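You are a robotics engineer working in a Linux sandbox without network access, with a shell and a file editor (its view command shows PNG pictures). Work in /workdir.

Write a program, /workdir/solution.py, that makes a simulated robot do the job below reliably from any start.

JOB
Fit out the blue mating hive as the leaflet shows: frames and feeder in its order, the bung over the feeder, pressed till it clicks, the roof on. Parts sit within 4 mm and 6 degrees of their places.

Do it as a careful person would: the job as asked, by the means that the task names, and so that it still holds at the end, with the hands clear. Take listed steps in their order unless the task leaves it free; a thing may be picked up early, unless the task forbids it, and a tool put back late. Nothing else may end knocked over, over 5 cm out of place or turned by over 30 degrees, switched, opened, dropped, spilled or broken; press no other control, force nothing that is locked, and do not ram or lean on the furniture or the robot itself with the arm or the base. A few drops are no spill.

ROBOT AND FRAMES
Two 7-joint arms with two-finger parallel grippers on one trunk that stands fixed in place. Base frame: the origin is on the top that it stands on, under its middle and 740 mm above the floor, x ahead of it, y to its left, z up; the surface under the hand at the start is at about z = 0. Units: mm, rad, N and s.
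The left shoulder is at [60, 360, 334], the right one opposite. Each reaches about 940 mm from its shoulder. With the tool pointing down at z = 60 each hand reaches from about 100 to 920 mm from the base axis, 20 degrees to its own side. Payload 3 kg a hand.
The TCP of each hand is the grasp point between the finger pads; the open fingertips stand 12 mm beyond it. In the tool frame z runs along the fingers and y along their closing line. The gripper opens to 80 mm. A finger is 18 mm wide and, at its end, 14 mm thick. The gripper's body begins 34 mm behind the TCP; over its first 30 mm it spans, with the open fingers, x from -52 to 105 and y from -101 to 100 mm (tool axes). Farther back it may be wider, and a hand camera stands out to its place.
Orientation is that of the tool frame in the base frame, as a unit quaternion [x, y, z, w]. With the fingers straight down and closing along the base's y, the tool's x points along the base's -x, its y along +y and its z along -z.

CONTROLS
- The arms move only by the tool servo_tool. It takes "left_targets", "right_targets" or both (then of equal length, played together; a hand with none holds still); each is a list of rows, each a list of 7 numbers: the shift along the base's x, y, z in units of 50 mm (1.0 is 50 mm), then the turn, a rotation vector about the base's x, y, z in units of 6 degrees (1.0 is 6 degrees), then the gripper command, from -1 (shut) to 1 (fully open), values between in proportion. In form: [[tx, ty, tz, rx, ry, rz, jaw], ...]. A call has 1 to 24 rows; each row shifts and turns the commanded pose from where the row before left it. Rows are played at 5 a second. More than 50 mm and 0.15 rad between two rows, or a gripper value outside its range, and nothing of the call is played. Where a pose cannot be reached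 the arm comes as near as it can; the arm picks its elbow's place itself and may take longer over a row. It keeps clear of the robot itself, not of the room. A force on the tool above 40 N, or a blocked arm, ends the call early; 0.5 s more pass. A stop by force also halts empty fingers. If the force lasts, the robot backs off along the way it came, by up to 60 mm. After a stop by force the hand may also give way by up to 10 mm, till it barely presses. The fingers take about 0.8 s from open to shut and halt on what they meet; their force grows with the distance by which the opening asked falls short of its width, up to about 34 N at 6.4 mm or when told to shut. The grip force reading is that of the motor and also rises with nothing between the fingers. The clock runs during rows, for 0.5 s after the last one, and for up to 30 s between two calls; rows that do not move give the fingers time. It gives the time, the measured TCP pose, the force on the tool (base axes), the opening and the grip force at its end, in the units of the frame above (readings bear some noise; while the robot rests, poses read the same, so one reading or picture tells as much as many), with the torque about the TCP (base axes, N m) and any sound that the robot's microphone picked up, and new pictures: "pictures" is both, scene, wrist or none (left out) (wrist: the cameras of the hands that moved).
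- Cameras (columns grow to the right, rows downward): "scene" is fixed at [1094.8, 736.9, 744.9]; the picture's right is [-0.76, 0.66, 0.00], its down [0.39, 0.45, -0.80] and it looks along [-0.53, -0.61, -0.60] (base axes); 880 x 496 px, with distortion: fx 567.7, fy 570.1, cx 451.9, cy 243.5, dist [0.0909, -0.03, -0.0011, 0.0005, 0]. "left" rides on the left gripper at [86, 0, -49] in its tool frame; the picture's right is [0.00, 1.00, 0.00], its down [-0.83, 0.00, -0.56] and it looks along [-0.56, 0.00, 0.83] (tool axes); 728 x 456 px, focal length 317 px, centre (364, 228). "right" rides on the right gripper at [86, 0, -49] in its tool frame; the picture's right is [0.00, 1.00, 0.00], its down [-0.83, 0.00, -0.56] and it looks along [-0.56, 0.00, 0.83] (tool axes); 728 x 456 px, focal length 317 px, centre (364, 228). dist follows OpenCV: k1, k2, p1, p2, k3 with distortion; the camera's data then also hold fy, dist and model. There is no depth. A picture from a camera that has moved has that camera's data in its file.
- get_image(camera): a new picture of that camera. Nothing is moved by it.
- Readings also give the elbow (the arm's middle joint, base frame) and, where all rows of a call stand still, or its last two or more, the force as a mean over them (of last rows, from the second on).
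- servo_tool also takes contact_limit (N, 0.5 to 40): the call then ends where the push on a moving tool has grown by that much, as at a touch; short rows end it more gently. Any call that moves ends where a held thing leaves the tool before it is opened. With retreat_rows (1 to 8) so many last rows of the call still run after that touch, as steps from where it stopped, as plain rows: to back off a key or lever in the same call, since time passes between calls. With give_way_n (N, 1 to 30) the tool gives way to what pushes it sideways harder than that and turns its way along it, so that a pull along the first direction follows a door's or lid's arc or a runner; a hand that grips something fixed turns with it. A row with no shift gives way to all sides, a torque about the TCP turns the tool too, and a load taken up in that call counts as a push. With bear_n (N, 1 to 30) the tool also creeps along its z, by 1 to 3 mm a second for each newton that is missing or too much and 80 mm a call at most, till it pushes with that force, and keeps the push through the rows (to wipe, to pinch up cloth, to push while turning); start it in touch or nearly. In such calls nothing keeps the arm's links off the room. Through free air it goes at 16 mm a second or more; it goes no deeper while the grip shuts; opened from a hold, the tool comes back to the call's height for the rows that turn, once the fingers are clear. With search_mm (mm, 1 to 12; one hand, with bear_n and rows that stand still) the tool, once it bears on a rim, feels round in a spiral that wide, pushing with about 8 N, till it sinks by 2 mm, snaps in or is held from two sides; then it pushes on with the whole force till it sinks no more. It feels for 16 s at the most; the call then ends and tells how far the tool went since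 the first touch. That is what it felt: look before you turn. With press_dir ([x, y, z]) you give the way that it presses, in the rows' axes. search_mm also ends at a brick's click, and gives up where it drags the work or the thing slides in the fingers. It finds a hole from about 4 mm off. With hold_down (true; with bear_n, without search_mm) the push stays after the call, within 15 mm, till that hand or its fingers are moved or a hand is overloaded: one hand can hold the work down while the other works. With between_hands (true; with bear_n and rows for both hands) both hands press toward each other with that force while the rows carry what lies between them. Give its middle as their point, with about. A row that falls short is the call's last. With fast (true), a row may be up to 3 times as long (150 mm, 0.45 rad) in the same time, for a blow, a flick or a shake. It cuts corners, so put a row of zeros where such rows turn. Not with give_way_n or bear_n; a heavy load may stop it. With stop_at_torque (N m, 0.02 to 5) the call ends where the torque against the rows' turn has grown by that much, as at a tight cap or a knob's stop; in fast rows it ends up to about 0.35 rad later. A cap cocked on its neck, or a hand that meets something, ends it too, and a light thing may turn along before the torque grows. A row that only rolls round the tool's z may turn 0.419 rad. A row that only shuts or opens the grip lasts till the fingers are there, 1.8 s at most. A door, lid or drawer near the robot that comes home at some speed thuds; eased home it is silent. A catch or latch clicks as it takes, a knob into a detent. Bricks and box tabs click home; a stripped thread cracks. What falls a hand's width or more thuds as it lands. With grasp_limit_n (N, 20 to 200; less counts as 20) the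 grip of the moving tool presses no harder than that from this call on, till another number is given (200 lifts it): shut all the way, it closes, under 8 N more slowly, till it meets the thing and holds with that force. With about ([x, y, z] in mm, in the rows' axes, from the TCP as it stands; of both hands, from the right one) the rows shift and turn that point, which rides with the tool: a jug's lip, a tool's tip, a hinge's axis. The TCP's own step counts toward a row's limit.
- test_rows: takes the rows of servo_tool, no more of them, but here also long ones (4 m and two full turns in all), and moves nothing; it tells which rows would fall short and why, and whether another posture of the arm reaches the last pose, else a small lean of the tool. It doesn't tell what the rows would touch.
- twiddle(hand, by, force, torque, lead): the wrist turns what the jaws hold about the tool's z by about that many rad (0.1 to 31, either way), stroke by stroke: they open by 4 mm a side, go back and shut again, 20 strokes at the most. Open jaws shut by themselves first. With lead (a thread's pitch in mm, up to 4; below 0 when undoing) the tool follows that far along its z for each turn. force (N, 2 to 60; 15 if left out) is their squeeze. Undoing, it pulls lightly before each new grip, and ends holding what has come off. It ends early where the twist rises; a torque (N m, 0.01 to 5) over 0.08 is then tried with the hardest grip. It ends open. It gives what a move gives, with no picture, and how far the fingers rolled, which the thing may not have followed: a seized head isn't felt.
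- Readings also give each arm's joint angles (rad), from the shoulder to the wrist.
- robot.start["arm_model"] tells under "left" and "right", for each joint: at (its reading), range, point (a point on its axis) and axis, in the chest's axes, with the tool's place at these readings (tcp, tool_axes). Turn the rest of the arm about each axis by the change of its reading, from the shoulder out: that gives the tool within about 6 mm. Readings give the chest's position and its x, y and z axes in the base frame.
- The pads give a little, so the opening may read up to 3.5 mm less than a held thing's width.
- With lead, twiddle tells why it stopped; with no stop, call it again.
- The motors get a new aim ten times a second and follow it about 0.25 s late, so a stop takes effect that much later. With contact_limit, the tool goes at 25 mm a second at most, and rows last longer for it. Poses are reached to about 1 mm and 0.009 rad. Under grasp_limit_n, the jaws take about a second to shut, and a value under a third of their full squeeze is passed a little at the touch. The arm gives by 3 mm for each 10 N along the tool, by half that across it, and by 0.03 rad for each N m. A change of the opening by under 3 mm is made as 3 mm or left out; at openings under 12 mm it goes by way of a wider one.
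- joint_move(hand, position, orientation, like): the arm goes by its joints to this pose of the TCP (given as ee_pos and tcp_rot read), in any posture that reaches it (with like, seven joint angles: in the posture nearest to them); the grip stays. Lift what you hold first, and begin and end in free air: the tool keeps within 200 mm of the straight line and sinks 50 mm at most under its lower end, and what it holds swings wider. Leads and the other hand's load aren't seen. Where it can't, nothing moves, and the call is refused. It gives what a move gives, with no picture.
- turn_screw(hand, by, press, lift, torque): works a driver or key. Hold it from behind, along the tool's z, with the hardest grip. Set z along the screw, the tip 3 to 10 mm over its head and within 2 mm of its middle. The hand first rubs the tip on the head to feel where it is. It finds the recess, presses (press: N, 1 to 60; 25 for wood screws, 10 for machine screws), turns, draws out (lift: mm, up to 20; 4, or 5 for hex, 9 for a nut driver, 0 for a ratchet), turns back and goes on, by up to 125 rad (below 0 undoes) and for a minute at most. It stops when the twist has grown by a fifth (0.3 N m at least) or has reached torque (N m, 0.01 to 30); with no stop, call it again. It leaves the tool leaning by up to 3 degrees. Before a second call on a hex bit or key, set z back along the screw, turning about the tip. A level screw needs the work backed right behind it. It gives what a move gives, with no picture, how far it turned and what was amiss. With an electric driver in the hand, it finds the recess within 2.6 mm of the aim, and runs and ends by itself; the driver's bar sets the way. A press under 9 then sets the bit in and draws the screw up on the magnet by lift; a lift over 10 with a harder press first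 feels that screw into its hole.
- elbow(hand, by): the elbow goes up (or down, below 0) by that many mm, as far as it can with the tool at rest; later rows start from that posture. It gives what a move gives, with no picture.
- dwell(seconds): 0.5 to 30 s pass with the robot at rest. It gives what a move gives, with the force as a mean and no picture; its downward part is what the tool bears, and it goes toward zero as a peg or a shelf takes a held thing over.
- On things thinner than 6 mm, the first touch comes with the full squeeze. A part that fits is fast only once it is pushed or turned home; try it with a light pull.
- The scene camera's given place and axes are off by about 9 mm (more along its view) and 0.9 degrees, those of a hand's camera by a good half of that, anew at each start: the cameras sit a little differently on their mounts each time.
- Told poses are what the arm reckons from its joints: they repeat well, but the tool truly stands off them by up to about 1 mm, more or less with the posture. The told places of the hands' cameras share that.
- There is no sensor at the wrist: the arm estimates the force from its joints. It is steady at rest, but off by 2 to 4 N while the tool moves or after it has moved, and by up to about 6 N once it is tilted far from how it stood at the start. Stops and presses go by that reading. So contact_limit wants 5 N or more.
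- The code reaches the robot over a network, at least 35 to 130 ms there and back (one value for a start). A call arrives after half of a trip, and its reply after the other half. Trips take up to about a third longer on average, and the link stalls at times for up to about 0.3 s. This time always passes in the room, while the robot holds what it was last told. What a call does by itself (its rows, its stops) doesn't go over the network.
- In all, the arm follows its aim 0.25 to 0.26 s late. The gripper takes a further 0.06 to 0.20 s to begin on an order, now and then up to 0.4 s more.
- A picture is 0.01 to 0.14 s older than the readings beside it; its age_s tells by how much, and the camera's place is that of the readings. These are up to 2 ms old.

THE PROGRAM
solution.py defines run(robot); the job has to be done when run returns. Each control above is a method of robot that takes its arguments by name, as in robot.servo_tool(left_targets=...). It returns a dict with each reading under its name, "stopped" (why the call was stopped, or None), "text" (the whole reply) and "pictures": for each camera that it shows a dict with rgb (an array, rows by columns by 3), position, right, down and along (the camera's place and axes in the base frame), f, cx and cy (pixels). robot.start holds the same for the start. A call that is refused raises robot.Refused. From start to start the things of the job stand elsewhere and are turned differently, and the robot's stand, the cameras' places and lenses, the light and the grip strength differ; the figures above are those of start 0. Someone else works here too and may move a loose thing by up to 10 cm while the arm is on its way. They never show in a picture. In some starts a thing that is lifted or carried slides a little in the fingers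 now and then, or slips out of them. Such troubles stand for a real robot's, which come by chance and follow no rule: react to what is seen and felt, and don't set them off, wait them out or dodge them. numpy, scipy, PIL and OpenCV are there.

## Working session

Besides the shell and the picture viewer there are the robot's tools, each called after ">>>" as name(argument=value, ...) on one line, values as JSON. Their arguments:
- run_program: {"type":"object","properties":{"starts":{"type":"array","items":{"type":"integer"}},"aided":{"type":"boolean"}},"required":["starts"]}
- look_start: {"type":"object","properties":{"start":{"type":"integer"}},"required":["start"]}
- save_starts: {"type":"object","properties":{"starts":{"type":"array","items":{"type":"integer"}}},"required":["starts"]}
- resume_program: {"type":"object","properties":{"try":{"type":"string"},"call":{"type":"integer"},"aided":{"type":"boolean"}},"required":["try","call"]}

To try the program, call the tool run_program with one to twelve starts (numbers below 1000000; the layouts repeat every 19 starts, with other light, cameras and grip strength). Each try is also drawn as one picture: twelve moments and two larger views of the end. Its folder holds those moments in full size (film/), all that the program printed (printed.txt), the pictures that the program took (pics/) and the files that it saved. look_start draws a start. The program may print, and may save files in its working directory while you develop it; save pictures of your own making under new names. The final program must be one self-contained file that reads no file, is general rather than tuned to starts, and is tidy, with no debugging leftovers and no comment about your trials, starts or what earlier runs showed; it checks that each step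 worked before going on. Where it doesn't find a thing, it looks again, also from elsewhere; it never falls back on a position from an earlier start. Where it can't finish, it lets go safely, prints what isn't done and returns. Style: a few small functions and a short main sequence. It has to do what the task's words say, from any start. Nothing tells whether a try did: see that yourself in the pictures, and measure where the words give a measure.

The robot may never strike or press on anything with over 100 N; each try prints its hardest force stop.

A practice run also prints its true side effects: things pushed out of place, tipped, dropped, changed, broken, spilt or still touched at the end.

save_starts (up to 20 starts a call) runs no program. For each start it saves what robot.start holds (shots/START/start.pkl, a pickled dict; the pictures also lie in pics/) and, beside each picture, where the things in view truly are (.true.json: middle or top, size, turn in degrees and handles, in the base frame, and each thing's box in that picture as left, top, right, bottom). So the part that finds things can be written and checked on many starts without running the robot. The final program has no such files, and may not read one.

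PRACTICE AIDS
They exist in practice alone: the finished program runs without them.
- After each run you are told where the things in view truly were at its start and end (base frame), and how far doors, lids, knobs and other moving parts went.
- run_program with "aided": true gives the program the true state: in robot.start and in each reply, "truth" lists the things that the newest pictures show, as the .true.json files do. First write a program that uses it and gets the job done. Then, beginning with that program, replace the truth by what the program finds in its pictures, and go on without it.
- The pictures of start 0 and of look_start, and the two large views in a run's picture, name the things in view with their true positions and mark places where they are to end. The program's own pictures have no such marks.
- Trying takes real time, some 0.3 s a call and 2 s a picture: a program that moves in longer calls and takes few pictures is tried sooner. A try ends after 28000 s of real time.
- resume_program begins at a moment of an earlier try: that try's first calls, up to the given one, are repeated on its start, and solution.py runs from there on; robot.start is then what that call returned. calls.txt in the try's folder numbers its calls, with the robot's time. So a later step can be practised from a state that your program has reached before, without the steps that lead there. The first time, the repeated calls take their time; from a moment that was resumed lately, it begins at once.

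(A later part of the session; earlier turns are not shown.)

```bash
cd /workdir; sed -n 1,340p src/s5_job.py
```

```text
# ---------------------------------------------------------------- finding things

LOOSE = (5, 5, 2, 1, 1, 5)            # spreads of a pose: of a thing that was roughly seen,
ASKEW = (5, 5, 4, 7, 7, 5)            # of one that may lean on something,
STANDING = (8, 8, .2, .05, .05, 3)    # of the hive on the table,
KNOWN = (2, 2, .6, .12, .12, .8)      # of a thing that was seen from near by,
PLACED = (1.5, 1, 1.5, 1, 1, 3)       # of a part that was let go in its host,
HELD = (1.5, .1, 1, .15, 1, .12)      # and of a part between the fingers, in the tool's axes
NEAR, FAR = (8, 5, 3, 2), (22, 14, 8, 5, 3, 2)
LOOKOUTS = [(x, y, 470) for x in (540, 400) for y in (150, 520, -250)]


class Bench:
    """Both arms and the kit. One arm works at a time; the other waits at its side."""

    def __init__(self, robot):
        self.arms = [Arm(robot, 'left'), Arm(robot, 'right')]
        self.kit = Kit()

    def park(self, arm):
        """Takes a hand aside in a wide arc, on which the upper arm stays upright and clear of the leaflet."""
        if not close(arm.T, arm.home, 30, 30):
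            arm.travel(arm.post(0, 520), self.kit)
            arm.travel(arm.home, self.kit)

    def send(self, arm, goal):
        """Takes an empty hand to a pose; an arm that was parked or is twisted first gets its usual posture."""
        self.park(self.arms[arm is self.arms[0]])
        if close(arm.T, arm.home, 30, 30) or abs(arm.joints[0]) > 1.7:
            arm.travel(arm.post(0, np.clip(norm(goal[:2, 3] - arm.shoulder[:2]), 400, 550)), self.kit)
            arm.untwist()
        arm.travel(goal, self.kit)

    def look(self, arm, poses):
        """A view from the first of these poses that is easy to reach, or from as near to it as the hand gets."""
        arm.set_opening(80)
        with suppress(Setback):
            self.send(arm, max(poses, key=lambda T: min(arm.ease(T), 20)))
        return arm.look()

    def look_down(self, x, y, distance=380, arm=None):
        """A view of a place on the table from above."""
        arm = arm or self.arms[int(y < -60)]
        angles = product((30, 15, 0), (0, -60 * arm.side))
        return self.look(arm, [arm.aimed((x, y, 0), distance, yaw, lean) for lean, yaw in angles])


def best(marked):
    return max(marked, key=lambda pair: pair[0], default=(0, None))


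def rate(kit, views, thing, T, sigma=LOOSE, reaches=(5, 3, 2)):
    """Fits a thing near the pose T; gives a mark from 0 to 1 and the fitted pose."""
    (shape, lie), blockers = thing.form(T), kit.placed(thing)
    guess = Guess(shape, T @ inv(lie), sigma)
    fit(views, [guess], blockers, reaches)
    if any(norm(at[:3, 3] - guess.T[:3, 3]) < 20 and other.colour == shape.colour for other, at in blockers):
        return 0, T
    probes = apply(guess.T, top_probes(shape)[0])
    looks = [(1 + tint(view, shape, guess.T, blockers)) / 2
             * min(1, .5 + .6 * view.shows(probes, view.eye, blockers).mean()) for view in views]
    return guess.support * np.mean(looks), guess.T @ lie


def candidates(kit, view, thing):
    """Poses at which a thing that stands on its mat may be in this view."""
    if thing in kit.frames[:-1]:
        return [kit.frames[-1].T @ pose(40 * k) for k in range(-5, 6)]
    heights = [thing.floor + error for error in ((0, -12, 12) if view.slack[0] > 1 else (0,))]
    found = [T for z in heights for T in search(view, thing.shape, z, view.area, thing.turn, 5)]
    if thing is kit.stand:
        for T in search(view, BUNG, kit.bung.floor, view.area, 1, 3):
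            found += search(view, STAND, 0, T[:2, 3:] + (-60, 60), 360, 2)
    if thing in (kit.stand, kit.crown):
        found += [T @ pose(yaw=180) for T in found]
    if thing is kit.bung:
        found.append(kit.stand.T @ pose(-50, 0, thing.floor))
    return found


def spot(kit, views, thing):
    return best(rate(kit, [view], thing, T) for view in views for T in candidates(kit, view, thing))


def look_again(bench, T):
    """A view of a place from one side."""
    x, y, z = T[:3, 3]
    return bench.look_down(x, y + 110 * np.sign(y - 200), 360)


def find(bench, thing, views):
    """Finds a thing in the given views or from other places; a doubtful match gets a closer look."""
    for views in chain([views], ([bench.look_down(*place)] for place in LOOKOUTS)):
        mark, T = spot(bench.kit, views, thing)
        if .45 < mark < .74:
            again, other = spot(bench.kit, [look_again(bench, T)], thing)
            mark, T = (mark + again) / 2 + .12 if again and close(T, other, 6, 360) else again, other
        if mark > .66:
            return thing.put(T)
    raise Setback(f'the {thing.name} is not to be seen')


def sightings(kit, view, part, place):
    """The best matches for a part that may lie in any way, on the table or on things, about a place."""
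    area = np.reshape(place[:2], (2, 1)) + (-200, 200)
    found = [part.T, part.flat(), *(part.outside(seat, 0) for seat in part.seats())]
    found += search(view, part.shape, part.floor, area, part.turn, 4)
    for (shape, lie), ground in product(part.forms(), (5, 60, 158)):
        turn = part.turn if shape is part.shape else 360
        found += [T @ lie for T in search(view, shape, ground - shape.corners[:, 2].min(), area, turn, 3)]
    if part is kit.crown:
        found += [T @ pose(yaw=180) for T in found]
    matches = sorted((rate(kit, [view], part, T) for T in found), key=lambda match: -match[0])
    of_each_form = {part.form(T)[0]: (mark, T) for mark, T in matches[:2:-1]}
    return [*matches[:3], *of_each_form.values()]


def triangulate(kit, views, part, starts):
    """Fits a part in views from two sides, which tell how high it lies and how it leans."""
    mark, T = best(rate(kit, views, part, T, LOOSE, reaches) for T in starts for reaches in (NEAR, FAR))
    mark, middle = mark + .04, part.shape.middle
    starts = [*starts, T @ pose(*middle, pitch=180) @ pose(*-middle)]
    for _ in range(2):
        pivot = pose(*apply(T, middle))
        tipped = [pivot @ pose(pitch=pitch, roll=roll) @ inv(pivot) @ T
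                  for pitch, roll in ((0, 0), (18, 0), (-18, 0), (0, 18), (0, -18))]
        mark, T = best([(mark, T), *(rate(kit, views, part, T, ASKEW, (12, *NEAR)) for T in [*tipped, *starts])])
        starts = []
    return mark, T


def track_down(bench, part):
    """Finds a part that was moved or has fallen: where it was last known to be, else all over the table."""
    for place, enough in zip([part.T[:2, 3], *LOOKOUTS], chain([.65], repeat(.73))):
        first = bench.look_down(*place)
        matches = sightings(bench.kit, first, part, place)
        mark, T = matches[0]
        if mark > .4:
            second = look_again(bench, T)
            matches += sightings(bench.kit, second, part, T[:2, 3])
            mark, T = triangulate(bench.kit, [first, second], part, [T for _, T in matches])
        if mark > enough:
            part.astray = False
            return part.put(unspun(T) if part.turn == 1 else T)
    raise Setback(f'the {part.name} is not to be seen')


def measure(kit, view, thing, starts, sigma=LOOSE):
    """Fits a thing that is expected near one of these poses; gives the share of its edges found and the pose."""
    fits, shifts = [], [(0, 0, NEAR), (0, 0, FAR), (7, 0, NEAR), (-7, 0, NEAR), (0, 7, NEAR), (0, -7, NEAR)]
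    for (x, y, reaches), T in product(shifts, starts):
        guess = Guess(thing.shape, pose(x, y) @ T, sigma, pose(*T[:3, 3]))
        fit([view], [guess], kit.placed(thing), reaches)
        fits.append((guess.support + guess.clarity, guess))
        if guess.support > .85 and len(fits) > len(starts):
            break
    guess = best(fits)[1]
    return guess.support, guess.T


def refresh(bench, thing, arm=None):
    """Measures a thing that lies flat anew."""
    view = bench.look_down(*thing.T[:2, 3], 420, arm)
    support, T = measure(bench.kit, view, thing, [thing.flat()], STANDING)
    if support > .65:
        thing.put(T)
    else:
        find(bench, thing, [view])


def calibrate(bench, arm, overview):
    """Measures how the camera truly sits on the hand, from views of the hive from several sides."""
    hive, views = bench.kit.hive, [overview]
    middle = apply(hive.T, [0, 0, 100])
    for turn, wish in ((90, 0), (0, 25), (-90, -5)):
        yaw = arm.easy_yaw(middle) + turn * arm.side
        leans = sorted(range(-25, 45, 5), key=lambda lean: abs(lean - wish))
        views.append(bench.look(arm, [arm.aimed(middle, 320, yaw, lean) for lean in leans]))

    def trial(offset, turn):
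        mount = arm.mount @ pose(z=offset[2])
        for view in views:
            view.eye = view.tool @ mount
        guess = Guess(hive.shape, pose(*hive.T[:2, 3] + offset[:2], hive.floor, heading(hive.T) + turn), STANDING)
        mount = mount @ fit(views, [guess], reaches=(16, 10, 6, 4, 3, 2))
        return 2 * guess.found - guess.sought, (guess, mount)

    spread = np.diag([9, 9, 14])
    for offsets in ([(0, 0, 0)], [*spread, *-spread], [*spread, *-spread]):
        guess, arm.mount = best(trial(offset, turn) for offset in offsets for turn in (0, 180))[1]
        hive.put(guess.T)
        if guess.support > .85:
            break
    if guess.support < .7:
        raise Setback(f'the {arm.name} camera could not be calibrated')
    overview.eye = overview.tool @ arm.mount
    arm.slack = overview.slack = (.5, .15)


def survey(bench):
    """Calibrates both cameras and finds all things."""
    kit, views = bench.kit, []
    for arm, y in zip(bench.arms[::-1], (-230, 340)):
        arm.travel(arm.aimed((510, y, 0), 540, 0, 30), kit)
        views.append(arm.look())
    find(bench, kit.hive, views)
    for arm, view in zip(bench.arms[::-1], views):
        calibrate(bench, arm, view)
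    for thing in (kit.stand, kit.frames[-1], *kit.parts):
        if thing.local is None:
            find(bench, thing, views)
    x, y, _ = apply(kit.slide.T, SLIDE.middle)
    kit.mat = np.array([np.clip(x, 595, 615), y])
    for frame in kit.frames:
        kit.things.append(Thing('rack', RACK_BAY, 0, 180))
        kit.things[-1].put(frame.T)


# ---------------------------------------------------------------- taking and putting

def room_about(kit, part, points):
    """How far points keep from other things. Over a fallen part the hand leans far, so it also shuns the leaflet."""
    return min(kit.room(points, part), 30 if part.upright() else (points @ (1, 0, .33)).min() - 340)


def hand_room(kit, part, handle, T):
    """How much room the hand has at this pose; the fingers need less than its body."""
    body, tips = apply(T, HAND.points), apply(T, finger_points(handle.opening))
    return min(room_about(kit, part, body), kit.room(tips, part) + 8, body[:, 2].min() - 10, tilt(T) - 115)


def canted(angle):
    """A sideways tilt of the tool about its pads."""
    return pose(z=8) @ pose(roll=angle) @ pose(z=-8)


def levelled(T):
    """The tool turned so that it closes along a level line; a part that leans sideways follows the fingers."""
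    return T @ canted(tool_angles(T)[2])


def plan(bench, part, handles, goals):
    """The best way to take a part to one of the goals, each a list of poses: (arm, handle, hold, cant), its index."""
    kit, choices = bench.kit, []
    handles = [handle for handle in handles if (handle.fallen or part.shape) is part.form(part.T)[0]]
    for handle, (dislike, hold) in ((handle, hold) for handle in handles for hold in handle.holds()):
        starts = {cant: levelled(part.T @ hold) @ canted(cant) for cant in handle.cants}
        rooms = {cant: hand_room(kit, part, handle, T) for cant, T in starts.items()}
        cant = max(rooms, key=lambda cant: min(rooms[cant], 7) - abs(cant) / 20)
        start = starts[cant]
        for k, goal in enumerate(goals if rooms[cant] > (0 if handle.fallen else 3) else []):
            room = min(rooms[cant], *(hand_room(kit, part, handle, T @ hold) for T in goal))
            way = step_between(part.T, goal[0])
            for arm in bench.arms if room > -4 else []:
                poses = start, raised(start, 60), *(T @ hold for T in goal)
                ease = min(min(arm.ease(T), 2 * room_about(kit, part, arm.wrist(T)) - 12) for T in poses)
                mark = 2 * min(room, 14) + min(ease, 30) - dislike - (norm(way[:2]) + norm(way[3:])) / 30
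                if ease > 0:
                    choices.append((mark + 5 * (arm.side > 0), ((arm, handle, hold, canted(cant)), k)))
    return best(choices)[1]


def confirm(bench, arm, part):
    """Measures a part from close by; tells whether it is about where it was expected."""
    view, expected = arm.look(), part.T
    starts = [expected, part.flat()] if part.upright() else [expected]
    support, T = measure(bench.kit, view, part, starts)
    if support < .7:
        support, T = best([(support + .05, T), measure(bench.kit, view, part, starts, ASKEW)])
    if support < .6:
        track_down(bench, part)
        return False
    part.put(T @ pose(yaw=heading(inv(T) @ expected)) if part.turn == 1 else T)
    return close(expected, part.T, 12, 8)


def reach_down(arm, grasp):
    """Lowers the open fingers; tells whether they got there. Fingertips near the ground may land on a mat's edge."""
    grasp = raised(grasp, max(0, 2 - apply(grasp, finger_points(arm.opening))[:, 2].min()))
    arm.move(raised(grasp, 35))
    return arm.feel(grasp, 5) < (11 if 0 < arm.handle.tips[2] < 3 else 3)


def take(bench, part, arm, handle, hold, cant):
    """Takes a part and lifts it; tells False where it has been moved."""
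    arm.handle, arm.clicked = handle, False
    arm.set_opening(handle.opening)
    bench.send(arm, raised(levelled(part.T @ hold) @ cant, 60))
    if not confirm(bench, arm, part):
        return False
    grasp = levelled(part.T @ hold) @ cant
    handle.misses += 1
    if not any(reach_down(arm, grasp @ pose(y=aside)) for aside in (0, 1.5, -1.5)):
        arm.move(raised(arm.T, 50))
        raise Setback(f'something is in the way of the {part.name}')
    arm.fingers(0)
    if abs(arm.opening - handle.width + .5) > 2.5:
        let_go(arm)
        raise Setback(f'the fingers missed the {part.name}')
    if part.home is None or handle.fallen or part.T[2, 3] < part.floor + 25:
        part.home = part.T
    arm.load, handle.misses = part, 0
    part.put(arm.T @ centred(inv(arm.T @ inv(cant)) @ part.T, hold), arm)
    arm.follow([raised(arm.T, 5), *arm.line(raised(arm.T, 10), raised(levelled(arm.T), 24), 15, 6)])
    return True


def centred(grip, hold):
    """The part's pose in the tool's axes once the fingers have shut and squared it."""
    x, _, z, _, pitch, _ = step_between(np.eye(4), grip @ hold)
    return pose(x, 0, z, pitch=pitch) @ inv(hold)


def release(arm):
    if arm.load:
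        arm.load.put(arm.load.T)
        arm.load = None
    arm.fingers(arm.handle.opening)


def let_go(arm):
    """Opens the fingers and lifts the hand off the part."""
    release(arm)
    arm.move(raised(arm.T, 60) @ pose(z=-10))


def detour(kit, part, goal):
    """Poses on a part's way to a goal: the hive is turned far out, where it is clear of the leaflet."""
    return [pose(470 - T[0, 3], 0, 60) @ T for T in (part.T, goal) if part is kit.hive]


def set_down(bench, arm, part, goal):
    """Stands the held part at a pose, or on what it meets there."""
    via = [T @ inv(part.local) for T in detour(bench.kit, part, goal)]
    for aside in (0, 5, -5):    # a frame may land on a rail of its rack
        target = goal @ pose(y=aside) @ inv(part.local)
        arm.travel(raised(target, 25 + part.droop - min(0, part.shape.corners[:, 2].min())), bench.kit, *via)
        above = arm.feel(raised(target, -1), 2.5, 7)
```

```bash
cd /workdir; sed -n 340,641p src/s5_job.py
```

```text
        above = arm.feel(raised(target, -1), 2.5, 7)
        if above < 60:
            break
    if part.droop and above > 6:    # it hangs nose down, and lies flat as it is drawn backward
        arm.feel(pose(*goal[:3, 1] * -above) @ target, 2, 15)
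    let_go(arm)


def shift(bench, part, *choices):
    """Lays a part at one of the poses in the first of these lists that has one within reach."""
    for _ in range(3):
        plans = ((plan(bench, part, part.handles, [[T, *detour(bench.kit, part, T)] for T in goals]), goals)
                 for goals in choices)
        (grip, k), goals = next((found for found in plans if found[0]), ((None, None), None))
        if not grip:
            break
        if take(bench, part, *grip):
            return set_down(bench, grip[0], part, goals[k])
    raise NoRoom(f'the {part.name} cannot be taken')


def free_places(kit, part, turn, yaws):
    """Poses for a part that is turned like this: on the slide's mat or, while that is taken, on the crown board."""
    spots = [(*kit.mat + (0, aside), 10) for aside in (0, 45, 90)]
    if part is not kit.slide and kit.slide.parent is None:
        spots = apply(kit.crown.T, [(-85, 0, 8), (75, 0, 8)])
    poses = (pose(*spot, yaw) @ part.shape.lying(turn) for spot, yaw in product(spots, yaws))
    return [T for T in poses if kit.room(apply(raised(T, 8), part.shape.points), part) > 5]


def stand_up(bench, part):
    """Turns a fallen part upright, or from its back on its side. Where room is short, it is only brought out."""
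    lie = part.form(part.T)[1]
    turn = (90 if tilt(lie) > 120 else 0) - tilt(lie)
    turned = (free_places(bench.kit, part, pose(pitch=turn + rest) @ lie, range(0, 360, 30)) for rest in (0, 15))
    moved = (free_places(bench.kit, part, lie, yaws) for yaws in ((0, -45, -90), range(45, 226, 45)))
    shift(bench, part, *turned, *moved)
    track_down(bench, part)


# ---------------------------------------------------------------- fitting

NUDGES = [(0, 0, 0), *(sign * np.array(nudge) for nudge in ((.5, .8, 1), (0, 2.5, 2), (-1, 1.2, .5), (0, 5, 0))
                       for sign in (1, -1))]


def line_up(kit, arm, part):
    """Measures the held part and its host in one picture; tells whether the host is where it was."""
    view, trials = arm.look(), []
    for sunk, looser in ((0, 1), (3, 1.5), (6, 1.5), (0, 4)):
        held = Guess(part.shape, raised(part.T, -sunk), np.multiply(HELD, looser), arm.T)
        host = Guess(part.host.shape, part.host.flat(), np.multiply(KNOWN, (looser, looser, 1, 1, 1, looser)))
        fit([view], [held, host], kit.placed(part, part.host), FAR if looser > 2 else (12, *NEAR))
        trials.append((held.support + host.support - looser / 25, (held, host)))
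        if min(held.support, host.support) > .78:
            break
    held, host = best(trials)[1]
    if held.support < .53:
        arm.move(raised(arm.T, 40))
        raise Setback(f'the {part.name} has shifted in the fingers')
    part.put(held.T, arm)
    if host.support > .55:
        part.host.put(host.T, part.host.parent)
    return host.support > .55 or host.sought < 30


def enter_corner_first(arm, part, seat):
    """Lowers one corner of a snug board into its host, draws it into the host's corner and levels it."""
    corner = pose(*part.shape.corners.max(0)[:2])
    steps = (-3, 13, 2, 4), (-3, 3, 2, 4), (2.5, 3, 2, 4), (2.5, 3, 0, 4), (2.5, 3, 0, 0), (1, -1, 0, 0)
    poses = [part.outside(seat, height) @ corner @ pose(aside, aside, 0, 0, pitch, -roll) @ inv(part.local @ corner)
             for aside, height, pitch, roll in steps]
    arm.move(poses[0])
    arm.play([T for A, B in pairwise(poses) for T in [*arm.line(A, B, 2.5, 1), B]], contact_limit=14)


def enter_straight(arm, part, seat, nudge):
    """Moves the part in along its way, aside by the nudge; a peg that meets the rim feels round for its hole."""
    def target(distance):
        aside = part.host.T[:3, :3] @ (nudge * (1 - np.abs(part.way)))
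        return pose(*aside) @ part.outside(seat, distance) @ inv(part.local)

    arm.move(target(part.stops[1] - 3))
    arm.feel(target(max(part.depth - 8, part.short, 1)), 1.8, 8)
    if part.peg and part.distance(seat) > part.depth - 3:
        arm.play([arm.T] * 3, bear_n=8, search_mm=3, press_dir=[0, 0, -1])
        return
    for force in (9, 12):
        if part.short + 1.5 < part.distance(seat) < part.depth - 3:
            arm.feel(target(part.short - .5), 4 if part.depth > 30 else 1.5, force)


def insert(kit, arm, part, seat):
    """Brings the held part to its seat; where it is blocked, it backs off and lines up anew."""
    far, near = part.stops
    arm.travel(part.outside(seat, far) @ inv(part.local), kit)
    for nudge in NUDGES if line_up(kit, arm, part) else []:
        arm.move(part.outside(seat, near) @ inv(part.local), 20)
        line_up(kit, arm, part)
        if part is kit.crown:
            enter_corner_first(arm, part, seat)
        else:
            enter_straight(arm, part, seat, nudge)
        if arm.clicked or part.distance(seat) < part.short + (2.5 if part.short else 4.5):
            return
    arm.move(part.outside(seat, far) @ inv(part.local), 20)
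    raise Setback(f'the {part.name} does not find its seat')


def press(arm, bung, seat):
    """Presses the held bung down and lets go of it; tells whether it clicked."""
    arm.play([arm.T] * 8, bear_n=30, press_dir=[0, 0, -1])
    for step in (1, 2):
        if not arm.clicked:
            arm.play(arm.line(arm.T, raised(arm.T, -16), step))
    with suppress(Setback):    # after a press the hand ends lower than it aims
        let_go(arm)
    if arm.clicked:
        bung.put(bung.outside(seat, 0), bung.host)
    return arm.clicked


def push_home(bench, part, arm=None):
    """Pushes the end of a part's handle with the shut fingertips."""
    touch = raised(tool(0, part.shape.corners[:, 1].min() - 12, 2.5, 90, part.handles[0].leans[0]), 15)
    start = part.outside(part.seat, part.distance(part.seat) + 8) @ touch
    if arm:
        release(arm)
        arm.move(start)
    else:
        arm = max(bench.arms, key=lambda arm: arm.ease(start))
        bench.send(arm, start)
    arm.fingers(0)
    arm.feel(part.outside(part.seat, -1) @ touch, 2, 12)
    arm.move(pose(*part.host.T[:3, :3] @ part.way * 10) @ arm.T)
    arm.move(raised(arm.T, 60))
    return seated(bench.kit, arm, part, part.seat)


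def seated(kit, arm, part, seat):
    """Looks whether the part sits in its seat, and notes where it is."""
    view, guesses = arm.look(), []
    for distance in (0, 5, 10):
        own, host = Guess(part.shape, part.outside(seat, distance), PLACED), Guess(part.host.shape, part.host.T, KNOWN)
        fit([view], [own, host], kit.placed(part, part.host))
        guesses.append((own.support - distance / 150, (own, host)))
    own, host = best(guesses)[1]
    part.put(own.T)
    if own.support < .55:
        raise Setback(f'the {part.name} is not seen in its place')
    if host.support > .55:
        part.host.put(host.T, part.host.parent)
    return part.settle(3 if host.support > .55 else 8)


def lay_block_aside(bench):
    block, crown = bench.kit.block, bench.kit.crown
    if crown.shape.gap(crown.T, block.T[None, :3, 3]) > 10:
        refresh(bench, crown)
        shift(bench, block, free_places(bench.kit, block, block.form(block.T)[1], [90]))


def front_room(kit, T):
    """How much room the slide and the hand that fits the block have before the hive at this pose."""
    block = kit.block
    needed = np.vstack([LANE, apply(block.seat @ pose(y=-block.short) @ block.hold(), HAND.points)])
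    return kit.room(apply(T, needed), kit.hive, block, kit.slide)


def move_hive(bench):
    """Stands the hive on the freest bare place near by, its front outward; a slide that lies too near goes first."""
    kit = bench.kit
    hive, y = kit.hive, kit.hive.T[1, 3]

    def taken_up_by(part):
        return apply(part.T, np.vstack([part.shape.points, apply(next(part.handles[1].holds())[1], HAND.points)]))

    if taken_up_by(kit.slide)[:, 0].min() < 490:
        with suppress(NoRoom):
            shift(bench, kit.slide, free_places(kit, kit.slide, pose(), (45, 90)))
    views = [bench.look_down(450, y + side, 450) for side in (-150, 120)]
    covered = covered_table(views, kit.placed(), ((270, 540), (y - 290, y + 290)))
    hands = np.vstack([taken_up_by(kit.slide), taken_up_by(kit.block),
                       *(apply(frame.T @ frame.hold(), finger_points(24)) for frame in kit.frames)])

    def free(T):
        room = min(front_room(kit, T) + 8, 3 * HIVE_BULK.gap(T, covered) - 6,
                   kit.room(apply(T, HIVE_BULK.corners), hive))
        return min(room, HIVE_BULK.gap(T, hands)) + 2 * min(room, 0) - norm(T[:2, 3] - (400, y)) / 100

    spots = list(product(range(360, 421, 5), y + np.arange(-120, 121, 4)))
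    shift(bench, hive, *([max((pose(*spot, 0, yaw) for spot in spots), key=free)] for yaw in (90, 73, 107)))
    refresh(bench, hive)


def clear_front(bench):
    """Makes room for the slide: the block on the crown board, the hive's front turned outward and far enough back."""
    kit = bench.kit
    with suppress(NoRoom):
        lay_block_aside(bench)
    roomy = front_room(kit, kit.hive.T) > -4 and all(plan(bench, p, p.handles, [[p.T]]) for p in (kit.slide, kit.block))
    if abs(wrap(heading(kit.hive.T) - 90)) > 20 or not roomy and kit.hive.home is None:
        move_hive(bench)
    if BLOCK.gap(kit.block.T, apply(kit.hive.T, LANE)) < 5:
        lay_block_aside(bench)


def plan_fitting(bench, part):
    goals = [[part.outside(seat, d) for d in (part.stops[0], part.short)] for seat in part.seats()]
    return plan(bench, part, part.handles[:1], goals)


def make_ready(bench, part):
    """Lays a part on the slide's mat, turned so that it can be taken with the hold that fits it in."""
    now, places = part.T, []
    for T in free_places(bench.kit, part, pose(), range(0, 181, 15)):
        part.put(T)
        if plan_fitting(bench, part):
            places.append(T)
    part.put(now)
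    shift(bench, part, places)


def install(bench, part):
    """Takes a part to its seat and tells whether it sits there; False also where it was only made ready."""
    kit = bench.kit
    if part is not kit.bung and part.settle():
        return True
    if not part.upright():
        return stand_up(bench, part)
    if part.short:
        distance = part.distance(part.seat)
        if distance < part.depth - 3 and close(part.T, part.outside(part.seat, distance), 5, 8):
            return push_home(bench, part)
    if part is kit.slide:
        clear_front(bench)
    choice = plan_fitting(bench, part)
    if not choice and part.short:
        return make_ready(bench, part)
    if not choice:
        raise NoRoom(f'the {part.name} cannot be taken')
    grip, k = choice
    arm, seat = grip[0], part.seats()[k]
    if part is kit.roof:
        refresh(bench, kit.hive, arm)
    if not take(bench, part, *grip):
        return False
    insert(kit, arm, part, seat)
    if part.short:
        return push_home(bench, part, arm)
    if part is kit.bung:
        return press(arm, part, seat)
    let_go(arm)
    return seated(kit, arm, part, seat)


def put_back(bench):
    """Stands what the hands hold where it was taken from or, failing that, on what lies beneath it."""
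    for arm in bench.arms:
        if arm.load:
            with suppress(Setback):
                set_down(bench, arm, arm.load, arm.load.home)
        if arm.load:
            arm.feel(raised(arm.T, 15 - arm.T[2, 3]), 4, 7)
            let_go(arm)


def attempt(bench, part):
    """Installs a part; after a setback it looks for the hive and the part again and starts anew."""
    kit, troubles = bench.kit, Counter()
    for _ in range(10):
        try:
            if part.astray:
                put_back(bench)
                refresh(bench, kit.hive)
                for stray in filter(lambda other: other.astray, kit.parts[::-1]):
                    track_down(bench, stray)
            if install(bench, part):
                return
        except Setback as trouble:
            troubles[str(trouble)] += 1
            if troubles[str(trouble)] > 3:
                raise
            print(f'Trying again, as {trouble}.')
            part.astray = True
    raise Setback(f'the {part.name} would not go into its place')


def run(robot):
    bench = Bench(robot)
    to_do = list(bench.kit.parts)
    try:
        survey(bench)
        while to_do:
            attempt(bench, to_do[0])
            to_do.pop(0)
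    except (Setback, robot.Refused) as trouble:
        print(f'Stopped, as {trouble}. Not fitted:', ', '.join(part.name for part in to_do))
    with suppress(Setback, robot.Refused):
        put_back(bench)
        for arm in bench.arms:
            bench.park(arm)
```

```bash
cd /workdir; ls runs | tail -15; cat dev/tr.sh; cat v/t72.py; wc -l runs/030_start135/*.txt; cat runs/030_start135/printed.txt | tail -20; python3 -m pyflakes --version
```

```text
029_start124
029_start131
029_start138
030_start126
030_start127
030_start128
030_start132
030_start133
030_start135
030_start144
030_start148
030_start151
030_start157
030_start167
030_start176
#!/bin/bash
# compact trace: dev/tr.sh run from to
sed -E 's/"(left|right) joints allow[^]]*\],? ?//; s/.stops so far.: .[^N]*N.,? ?//; s/\{.fast.: True\}/fast/; s/\{.contact_limit.: ([0-9]+)\}/cl\1/; s/, .stopped in row [0-9]+ \([a-z ]*\).: ("[^"]*"|\x27[^\x27]*\x27)//; s/stopped in row ([0-9]+) \([a-z ]*\): /r\1 /; s/the force on the tool changed by as much as was asked[^"]*/TOUCH/; s/; the commanded pose[^\x27"]*//; s/\{\}//; s/ +/ /g; s/\[ /[/g; s/-0\.0([] ])/0\1/g; s/\.0([] ])/\1/g' /workdir/runs/$1*/trace.txt | awk -v a=${2:-0} -v b=${3:-9999} '/^#/{n=substr($1,2)+0} n>=a&&n<=b' | cut -c1-${W:-200}
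# per-step summary of troubles in runs: retries, touches, low supports
import sys,re,glob
for run in sorted(glob.glob(f'runs/{sys.argv[1]}_start*'),key=lambda s:int(s.split('start')[1])):
    txt=open(run+'/trace.txt').read(); out=[]
    for m in re.split(r'(?m)^=== ',txt)[1:]:
        i=m.split()[0]; n=lambda p:len(re.findall(p,m))
        extra=[f'{k}{v}' for k,v in (('L',n(r'line_up PIC')-2),('C',n(r'confirm PIC')-1),('T',n(r'put track_down')),('R',n(r'reach_down>feel')-n(r'take>fingers'))) if v>0]
        if extra: out.append(i+':'+''.join(extra))
    finds=re.findall(r'put find (.*?) \[.*mark (\S+)',txt.split('=== ')[0]); low=[f'{a}{b}' for a,b in finds if float(b)<.76]
    print(run[5:],' '.join(out),'| survey pics',txt.split('=== ')[0].count(' PIC '),low)
  325 runs/030_start135/calls.txt
    0 runs/030_start135/printed.txt
  665 runs/030_start135/trace.txt
  990 total
0@199 1@237 2@261 3@287 4@334 5@383 6@438 7@463 8@489 9@526 10@569 11@598 
python3.13: No module named pyflakes
```

```bash
cd /workdir; awk '/^=== 4/{f=1} /^=== 7/{f=0} f' runs/030_start135/trace.txt | cut -c1-190 | head -150
```

```text
=== 4 brown frame from call 133
#134 t293 take>send>travel l18 {'fast': True} [ 392.4  286.8  174.6 -178.3   -0.1    0.1] F [-0.5 -2.4  1.7] w 23.4 
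#135 take>confirm PIC left
    put confirm brown frame [390.0 287.0 115.8  91.8   0.0  -0.9] mark 0.90
#136 t294 take><genexpr>>reach_down>move l2  [ 390.1  287.3  149.9 -178.2    1.0    0.1] F [-0.2 -0.7  1.7] w 23.4 
#137 t296 take><genexpr>>reach_down>feel l8 {'contact_limit': 9} [ 390.5  287.4  113.8 -178.2    0.8   -0.4] F [ 0.8 -0.3  1.9] w 23.4 
#138 t298 take>fingers l1  [ 390.5  287.4  113.7 -178.2    0.8   -0.3] F [ 0.5 -0.3  2.4] w 17.5 
#139 t299 take l3  [ 390.1  287.9  137.7 -178.1    1.0    0.1] F [ 0.0  0.0 -1.3] w 17.5 
#140 t303 insert>insert>travel l17  [ 406.0 -109.7  272.5 -179.0   -0.2   -0.0] F [-0.8  0.7 -0.4] w 17.5 
#141 insert>insert>line_up PIC left
    line_up brown 48/70 [ 406.3 -109.7  274.8   91.0   -0.0    0.4] moved [-0.0 -0.7  0.2  0.3 -0.0  0.0]
    line_up blue 608/622 [405.5 -92.2  -0.1  90.9   0.0  -0.0] moved [-0.5 -0.1 -0.1 -0.0  0.0 -0.0]
    rel [-17.5  -0.5 274.9   0.1  -0.0   0.4]
    line_up brown 55/70 [ 407.5 -109.7  274.2   91.1    0.0    0.1] moved [-0.0 -2.0  2.6  0.0  0.0  0.0]
    line_up blue 608/622 [405.6 -92.2  -0.2  91.0   0.0  -0.0] moved [-0.5 -0.1 -0.2 -0.0  0.0 -0.0]
    rel [-17.5  -1.7 274.4   0.1  -0.0   0.1]
    line_up brown 40/75 [ 405.9 -109.7  269.1   91.0   -0.0   -0.0] moved [ 0.0 -0.4  0.6 -0.1 -0.0  0.0]
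    line_up blue 606/620 [405.6 -93.0  -0.1  91.0   0.0  -0.0] moved [-1.3 -0.1 -0.1 -0.0  0.0  0.1]
    rel [-16.7  -0.0 269.2   0.0  -0.0  -0.0]
    line_up brown 57/66 [ 403.9 -109.8  275.1   91.1   -0.1    0.6] moved [-0.1  1.7  0.5  0.5 -0.0  0.0]
    line_up blue 608/622 [405.6 -92.3  -0.1  91.0   0.0  -0.0] moved [-0.6 -0.2 -0.1 -0.0  0.0  0.0]
    rel [-17.5   2.0 275.1   0.1  -0.1   0.6]
#142 t306 insert>insert>move l7  [ 404.3 -110.2  172.4 -179.5   -0.3   -0.1] F [-0.9  0.0  0.6] w 17.5 
#143 insert>insert>line_up PIC left
    line_up brown 60/69 [ 406.4 -110.2  174.7   90.5   -0.1    0.4] moved [-0.0 -0.6  0.7  0.2  0.0  0.0]
    line_up blue 304/354 [405.5 -92.1  -0.0  90.9  -0.0  -0.0] moved [ 0.0  0.0 -0.0 -0.0 -0.0 -0.1]
    rel [-18.0  -0.7 174.7  -0.4  -0.1   0.4]
#144 t307 insert>insert>enter_straight>move l2  [ 404.2 -110.2  168.6 -179.0   -0.1    0.3] F [ 0.0 -1.1  1.3] w 17.5 
#145 t310 insert>insert>enter_straight>feel l12 {'contact_limit': 8} [ 404.3 -110.2  148.6 -179.0    0.5    0.1] F [-0.5 -0.5  1.0] w 17.5 
#146 t311 let_go>release>fingers l1  [ 404.3 -110.3  148.5 -179.0    0.1   -0.5] F [-0.2 -0.9  0.9] w 23.6 
#147 t312 let_go>move l4  [ 404.0 -110.0  218.4 -179.0    0.2   -0.2] F [-1.4 -1.6 -0.3] w 23.6 
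#148 seated PIC left
    seated brown 97/106 [ 406.0 -110.6  150.7   90.9    0.0   -0.3] moved [-0.4 -0.2  0.7 -0.3  0.0  0.1]
    seated blue 502/537 [405.7 -92.5   0.1  91.0  -0.0  -0.0] moved [-0.3 -0.2  0.1  0.0  0.0  0.1]
    rel [-18.2  -0.0 150.7  -0.0   0.0  -0.3]
    seated brown 120/124 [ 405.5 -110.6  153.2   90.9   -0.0   -0.5] moved [-0.4  0.2 -1.8 -0.5 -0.0  0.0]
    seated blue 498/535 [405.8 -92.5   0.2  91.0   0.0  -0.0] moved [-0.3 -0.3  0.2  0.0  0.0  0.1]
    rel [-18.1   0.6 153.0  -0.1  -0.0  -0.5]
    seated brown 82/124 [ 406.2 -110.1  159.2   91.1    0.0   -0.0] moved [ 0.1 -0.5 -0.8  0.0  0.0  0.2]
    seated blue 491/525 [405.6 -92.6   0.2  91.0  -0.0  -0.0] moved [-0.4 -0.1  0.2  0.0  0.0  0.1]
    rel [-17.5  -0.3 159.0   0.1   0.0   0.0]
#149 t316 take>send>travel l6 {'fast': True} [ 405.0 -110.3  212.1 -179.4    0.9   -0.1] F [-0.8 -1.4  1.0] w 23.6 
#150 take>confirm PIC left
    put confirm brown frame [ 408.9 -110.5  152.8   91.0   -0.0   -0.2] mark 0.89
#151 t318 take><genexpr>>reach_down>move l2  [ 409.4 -111.3  186.0 -179.0   -0.2   -0.0] F [-1.0 -0.9 -0.3] w 23.6 
#152 t320 take><genexpr>>reach_down>feel l7 {'contact_limit': 9} [ 409.0 -110.4  150.9 -179.0    0.5    0.2] F [-0.6 -1.0  1.8] w 23.6 
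#153 t321 take>fingers l1  [ 409.0 -110.4  151.0 -179.0    0.5    0.2] F [-0.5 -1.2  1.8] w 17.3 
#154 t322 take l3  [ 408.8 -110.4  174.6 -179.1    0.3   -0.2] F [-0.5  0.2 -1.7] w 17.3 
#155 t324 insert>insert>travel l10  [ 405.8 -110.2  274.0 -179.0    0.3   -0.2] F [ 0.3 -0.7 -1.5] w 17.3 
#156 insert>insert>line_up PIC left
    line_up brown 33/69 [ 404.7 -110.2  275.3   91.0   -0.2    0.0] moved [ 0.0  0.9 -0.4  0.1  0.0  0.0]
    line_up blue 628/641 [405.8 -92.5   0.1  91.1  -0.0  -0.0] moved [-0.0  0.1  0.1 -0.0 -0.0  0.1]
    rel [-17.6   1.3 275.3  -0.0  -0.2   0.1]
    line_up brown 46/71 [ 404.5 -110.2  272.8   91.0   -0.2   -0.2] moved [-0.0  1.2  0.0 -0.1  0.0 -0.0]
    line_up blue 621/634 [405.7 -92.0   0.0  91.0  -0.0  -0.0] moved [ 0.4  0.1  0.0 -0.0 -0.0  0.1]
    rel [-18.1   1.5 272.8  -0.0  -0.2  -0.2]
    line_up brown 47/74 [ 406.9 -110.2  272.2   91.0   -0.2   -0.4] moved [-0.0 -1.2  2.4 -0.3  0.0  0.0]
    line_up blue 626/639 [405.6 -92.0  -0.1  91.0  -0.0  -0.0] moved [ 0.5  0.2 -0.1 -0.0 -0.0  0.0]
    rel [-18.1  -1.0 272.3   0.0  -0.2  -0.4]
    line_up brown 61/69 [ 402.6 -110.3  272.9   91.0   -0.3   -0.2] moved [-0.1  3.1 -2.9 -0.1 -0.0 -0.0]
    line_up blue 632/643 [405.7 -92.1   0.1  91.0  -0.0  -0.0] moved [ 0.4  0.2  0.1 -0.0 -0.0  0.1]
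    rel [-18.1   3.3 272.8   0.0  -0.2  -0.2]
#157 t327 insert>insert>move l6  [ 409.4 -109.6  175.0 -178.5   -0.0    0.5] F [-1.1  0.3 -0.6] w 17.3 
#158 insert>insert>line_up PIC left
    line_up brown 69/69 [ 406.4 -109.8  174.1   91.5    0.4    0.1] moved [-0.0 -0.2  0.2 -0.1  0.0 -0.0]
    line_up blue 330/377 [405.6 -92.3   0.0  91.0   0.0  -0.0] moved [-0.3  0.1  0.0 -0.0  0.0 -0.0]
    rel [-17.5  -0.5 174.1   0.5   0.4   0.1]
#159 t329 insert>insert>enter_straight>move l2  [ 408.4 -110.3  172.0 -179.1    0.5    0.1] F [-1.4 -0.5  0.1] w 17.3 
#160 t332 insert>insert>enter_straight>feel l12 {'contact_limit': 8} [ 408.9 -110.8  151.4 -179.0    0.2   -0.3] F [-0.2 -0.8  0.6] w 17.3 
#161 t333 let_go>release>fingers l1  [ 409.0 -110.7  151.4 -179.0   -0.2   -0.1] F [-0.5 -1.1  1.0] w 23.2 
#162 t334 let_go>move l4  [ 409.0 -110.5  221.0 -179.0   -0.2   -0.0] F [-0.8 -1.1  0.5] w 23.2 
#163 seated PIC left
    seated brown 101/107 [ 406.2 -110.7  150.7   91.0    0.1   -0.3] moved [-0.4 -0.3  0.7 -0.3  0.1 -0.0]
    seated blue 493/541 [405.6 -92.4  -0.0  91.0   0.0   0.0] moved [-0.0 -0.0 -0.1  0.0  0.0  0.1]
    rel [-18.4  -0.2 150.7  -0.1   0.1  -0.3]
    seated brown 99/110 [ 406.3 -110.6  153.2   90.9    0.1   -0.2] moved [-0.3 -0.4 -1.9 -0.2  0.1 -0.0]
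    seated blue 493/541 [405.5 -92.4   0.1  91.0   0.0   0.0] moved [-0.1  0.0  0.1  0.0  0.0  0.1]
    rel [-18.3  -0.4 153.0  -0.1   0.1  -0.2]
    seated brown 89/130 [ 405.5 -110.2  158.9   91.1    0.1   -0.4] moved [ 0.1  0.4 -1.2 -0.4  0.1  0.1]
    seated blue 484/532 [405.8 -92.5   0.1  91.0   0.0   0.0] moved [-0.2 -0.2  0.0  0.0  0.0  0.1]
    rel [-17.8   0.6 158.8   0.0   0.1  -0.4]
=== 5 yellow frame from call 163
#164 t339 take>send>travel l10 {'fast': True} [ 395.9  165.6  176.4 -178.2   -0.1    0.1] F [-0.8  0.3  1.3] w 23.2 
#165 take>confirm PIC left
    put confirm yellow frame [394.2 167.3 117.0  91.9  -0.1  -1.1] mark 0.84
#166 t341 take><genexpr>>reach_down>move l2  [ 394.5  167.3  150.3 -178.2    1.1   -0.1] F [-1.2 -1.0  1.0] w 23.2 
#167 t343 take><genexpr>>reach_down>feel l7 {'contact_limit': 9} [ 394.3  167.6  115.7 -178.2    1.1   -0.1] F [-1.3  0.0  2.1] w 23.2 
#168 t344 take>fingers l1  [ 394.3  167.5  115.8 -178.2    1.1   -0.1] F [-1.5  0.4  3.6] w 17.3 
#169 t345 take l3  [ 394.1  167.7  139.3 -178.2    1.1   -0.1] F [-0.7 -1.7 -0.2] w 17.3 
#170 t349 insert>insert>travel l14  [ 405.2  -74.9  274.2 -178.5    0.0   -0.1] F [-0.1 -0.8  0.5] w 17.3 
#171 insert>insert>line_up PIC left
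    line_up yellow 61/70 [406.7 -74.9 275.0  91.5  -0.1   0.7] moved [-0.0 -1.6 -0.5  0.7 -0.0  0.0]
    line_up blue 621/629 [405.6 -92.4   0.1  90.9  -0.0   0.0] moved [-0.1 -0.0  0.1  0.0 -0.0 -0.1]
    rel [ 17.6  -1.3 274.8   0.5  -0.1   0.7]
#172 t351 insert>insert>move l7  [ 404.2  -74.2  172.7 -179.0    0.6    0.0] F [-0.1 -0.2  1.3] w 17.3 
#173 insert>insert>line_up PIC left
    line_up yellow 68/69 [405.9 -74.2 173.7  91.0   0.0   0.4] moved [-0.0 -0.2  0.2  0.2 -0.0 -0.0]
    line_up blue 299/362 [405.5 -92.6   0.1  91.0  -0.0  -0.0] moved [-0.2  0.1  0.1 -0.0 -0.0  0.1]
    rel [ 18.4  -0.7 173.6   0.0   0.0   0.4]
#174 t353 insert>insert>enter_straight>move l2  [ 403.4  -74.6  170.9 -179.5    1.1   -0.3] F [-0.6 -0.1  0.9] w 17.3 
#175 t356 insert>insert>enter_straight>feel l12 {'contact_limit': 8} [ 403.7  -74.7  150.3 -179.1    0.9    0.2] F [ 0.5 -0.1  0.5] w 17.3 
#176 t356 let_go>release>fingers l1  [ 403.7  -74.6  150.2 -178.7    0.6    0.4] F [ 0.0 -0.7  1.5] w 23.2 
#177 t358 let_go>move l4  [ 403.4  -74.2  220.7 -178.7    0.6    0.4] F [-0.7 -0.6  0.3] w 23.2 
#178 seated PIC left
    seated yellow 106/124 [405.4 -74.6 151.2  91.2   0.1  -0.5] moved [ 0.1 -0.3  1.1 -0.5  0.1  0.2]
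    seated blue 508/557 [405.6 -92.7  -0.1  91.0   0.0   0.0] moved [-0.1 -0.1 -0.2  0.0  0.0 -0.0]
    rel [ 18.1  -0.1 151.3   0.2   0.1  -0.5]
    seated yellow 114/124 [404.4 -74.5 154.7  91.2   0.0   0.5] moved [ 0.1  0.7 -0.4  0.5  0.0  0.1]
    seated blue 508/554 [405.9 -92.7   0.0  91.0   0.0  -0.0] moved [-0.1 -0.4 -0.1  0.0  0.0 -0.0]
    rel [ 18.2   1.1 154.7   0.2   0.0   0.5]
    seated yellow 94/124 [404.9 -74.5 158.5  90.8  -0.3  -0.0] moved [ 0.1  0.3 -1.6  0.0 -0.2 -0.2]
    seated blue 503/552 [405.7 -92.7   0.1  91.0   0.0  -0.0] moved [-0.1 -0.2  0.0  0.0  0.0 -0.0]
    rel [ 18.2   0.5 158.3  -0.2  -0.3  -0.0]
#179 t365 take>send>travel l18 {'fast': True} [404.8 -74.5 212.0   0.9   0.8   0.1] F [-1.0 -0.9  1.3] w 23.2 
#180 take>confirm PIC left
    put confirm yellow frame [401.3 -74.4 153.2  91.1   0.1   0.3] mark 0.95
#181 t366 take><genexpr>>reach_down>move l2  [401.3 -74.0 186.7   1.4   0.1  -0.1] F [-0.7 -0.9  1.6] w 23.2 
#182 t368 take><genexpr>>reach_down>feel l7 {'contact_limit': 9} [401.6 -75.1 152.2   0.9   0.3   0.3] F [-0.6 -1.4  1.6] w 23.2 
#183 t369 take>fingers l1  [401.6 -74.9 152.3   0.9   0.3   0.3] F [-0.3 -0.3  1.4] w 17.1 
#184 t370 take l3  [401.4 -74.9 176.2   0.9   0.1  -0.1] F [ 0.1 -1.2 -2.2] w 17.1 
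#185 t372 insert>insert>travel l10  [406.0 -74.8 273.6   0.9   0.1  -0.1] F [-0.1 -0.7 -2.2] w 17.1 
#186 insert>insert>line_up PIC left
    line_up yellow 45/71 [405.8 -74.8 273.2  90.9   0.1  -0.7] moved [ 0.0 -0.1 -1.4 -0.8  0.0  0.0]
    line_up blue 604/655 [405.6 -92.3   0.2  91.0   0.0   0.0] moved [ 0.4  0.3  0.2  0.0  0.0 -0.0]
    rel [ 17.3  -0.3 272.9  -0.0   0.1  -0.8]
    line_up yellow 53/73 [405.6 -74.8 272.2  90.9   0.1  -0.3] moved [ 0.0  0.2  0.7 -0.4 -0.0  0.0]
    line_up blue 604/656 [405.6 -92.4  -0.0  91.0   0.0   0.0] moved [ 0.3  0.3 -0.0  0.0  0.0 -0.0]
    rel [ 17.4  -0.1 272.2  -0.0   0.1  -0.4]
    line_up yellow 42/74 [405.7 -74.8 270.8  90.9   0.1   0.8] moved [ 0.0 -0.0  2.3  0.8 -0.0  0.0]
    line_up blue 599/650 [405.6 -92.4  -0.1  91.0   0.0   0.0] moved [ 0.3  0.3 -0.1  0.0  0.0 -0.0]
    rel [ 17.4  -0.2 270.9  -0.0   0.1   0.8]
    line_up yellow 66/69 [408.8 -74.7 272.5  91.0   0.1  -0.5] moved [ 0.1 -3.1 -2.0 -0.6  0.0  0.1]
    line_up blue 603/656 [405.6 -92.3   0.1  91.0   0.0   0.0] moved [ 0.4  0.3  0.1  0.0  0.0 -0.0]
    rel [ 17.4  -3.4 272.5  -0.0   0.1  -0.6]
#187 t376 insert>insert>move l6  [402.6 -74.2 175.6   0.9   0.7  -0.1] F [-1.1 -0.6  0.3] w 17.1 
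#188 insert>insert>line_up PIC left
    line_up yellow 68/68 [405.3 -74.1 174.5  91.0   0.1   0.0] moved [ 0.0  0.1  0.0 -0.0  0.0  0.0]
    line_up blue 358/416 [405.5 -92.5   0.1  91.0   0.0   0.0] moved [-0.2  0.1  0.1  0.0  0.0 -0.0]
    rel [ 18.4  -0.0 174.4   0.0   0.1   0.0]
#189 t377 insert>insert>enter_straight>move l2  [402.6 -74.4 172.1   0.9   0.7  -0.1] F [-0.6 -0.5  0.6] w 17.1 
#190 t380 insert>insert>enter_straight>feel l12 {'contact_limit': 8} [402.5 -75.0 152.2   1.1   0.5   0.3] F [-1.0 -1.0  4.3] w 17.1 
#191 t381 let_go>release>fingers l1  [402.7 -74.2 151.7   1.0   0.9   0.1] F [-1.5 -0.9  1.1] w 23.0 
#192 t383 let_go>move l4  [402.4 -74.2 221.6   1.0   0.9   0.1] F [-0.8 -0.5  0.0] w 23.0 
#193 seated PIC left
    seated yellow 106/106 [405.1 -74.5 151.1  91.1   0.0   0.3] moved [-0.1  0.2  1.0  0.3  0.0  0.2]
    seated blue 532/574 [405.6 -92.3   0.1  91.0   0.0   0.1] moved [ 0.2 -0.1 -0.1  0.0  0.0  0.1]
    rel [ 17.7   0.3 151.0   0.1  -0.0   0.2]
    seated yellow 117/124 [406.2 -74.6 155.9  91.0   0.0  -1.5] moved [-0.2 -0.9  0.8 -1.5 -0.0 -0.0]
    seated blue 519/572 [405.2 -92.3   0.0  91.0   0.0   0.1] moved [ 0.2  0.4 -0.1  0.1  0.0  0.1]
    rel [ 17.6  -1.2 155.9  -0.1  -0.0  -1.5]
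```

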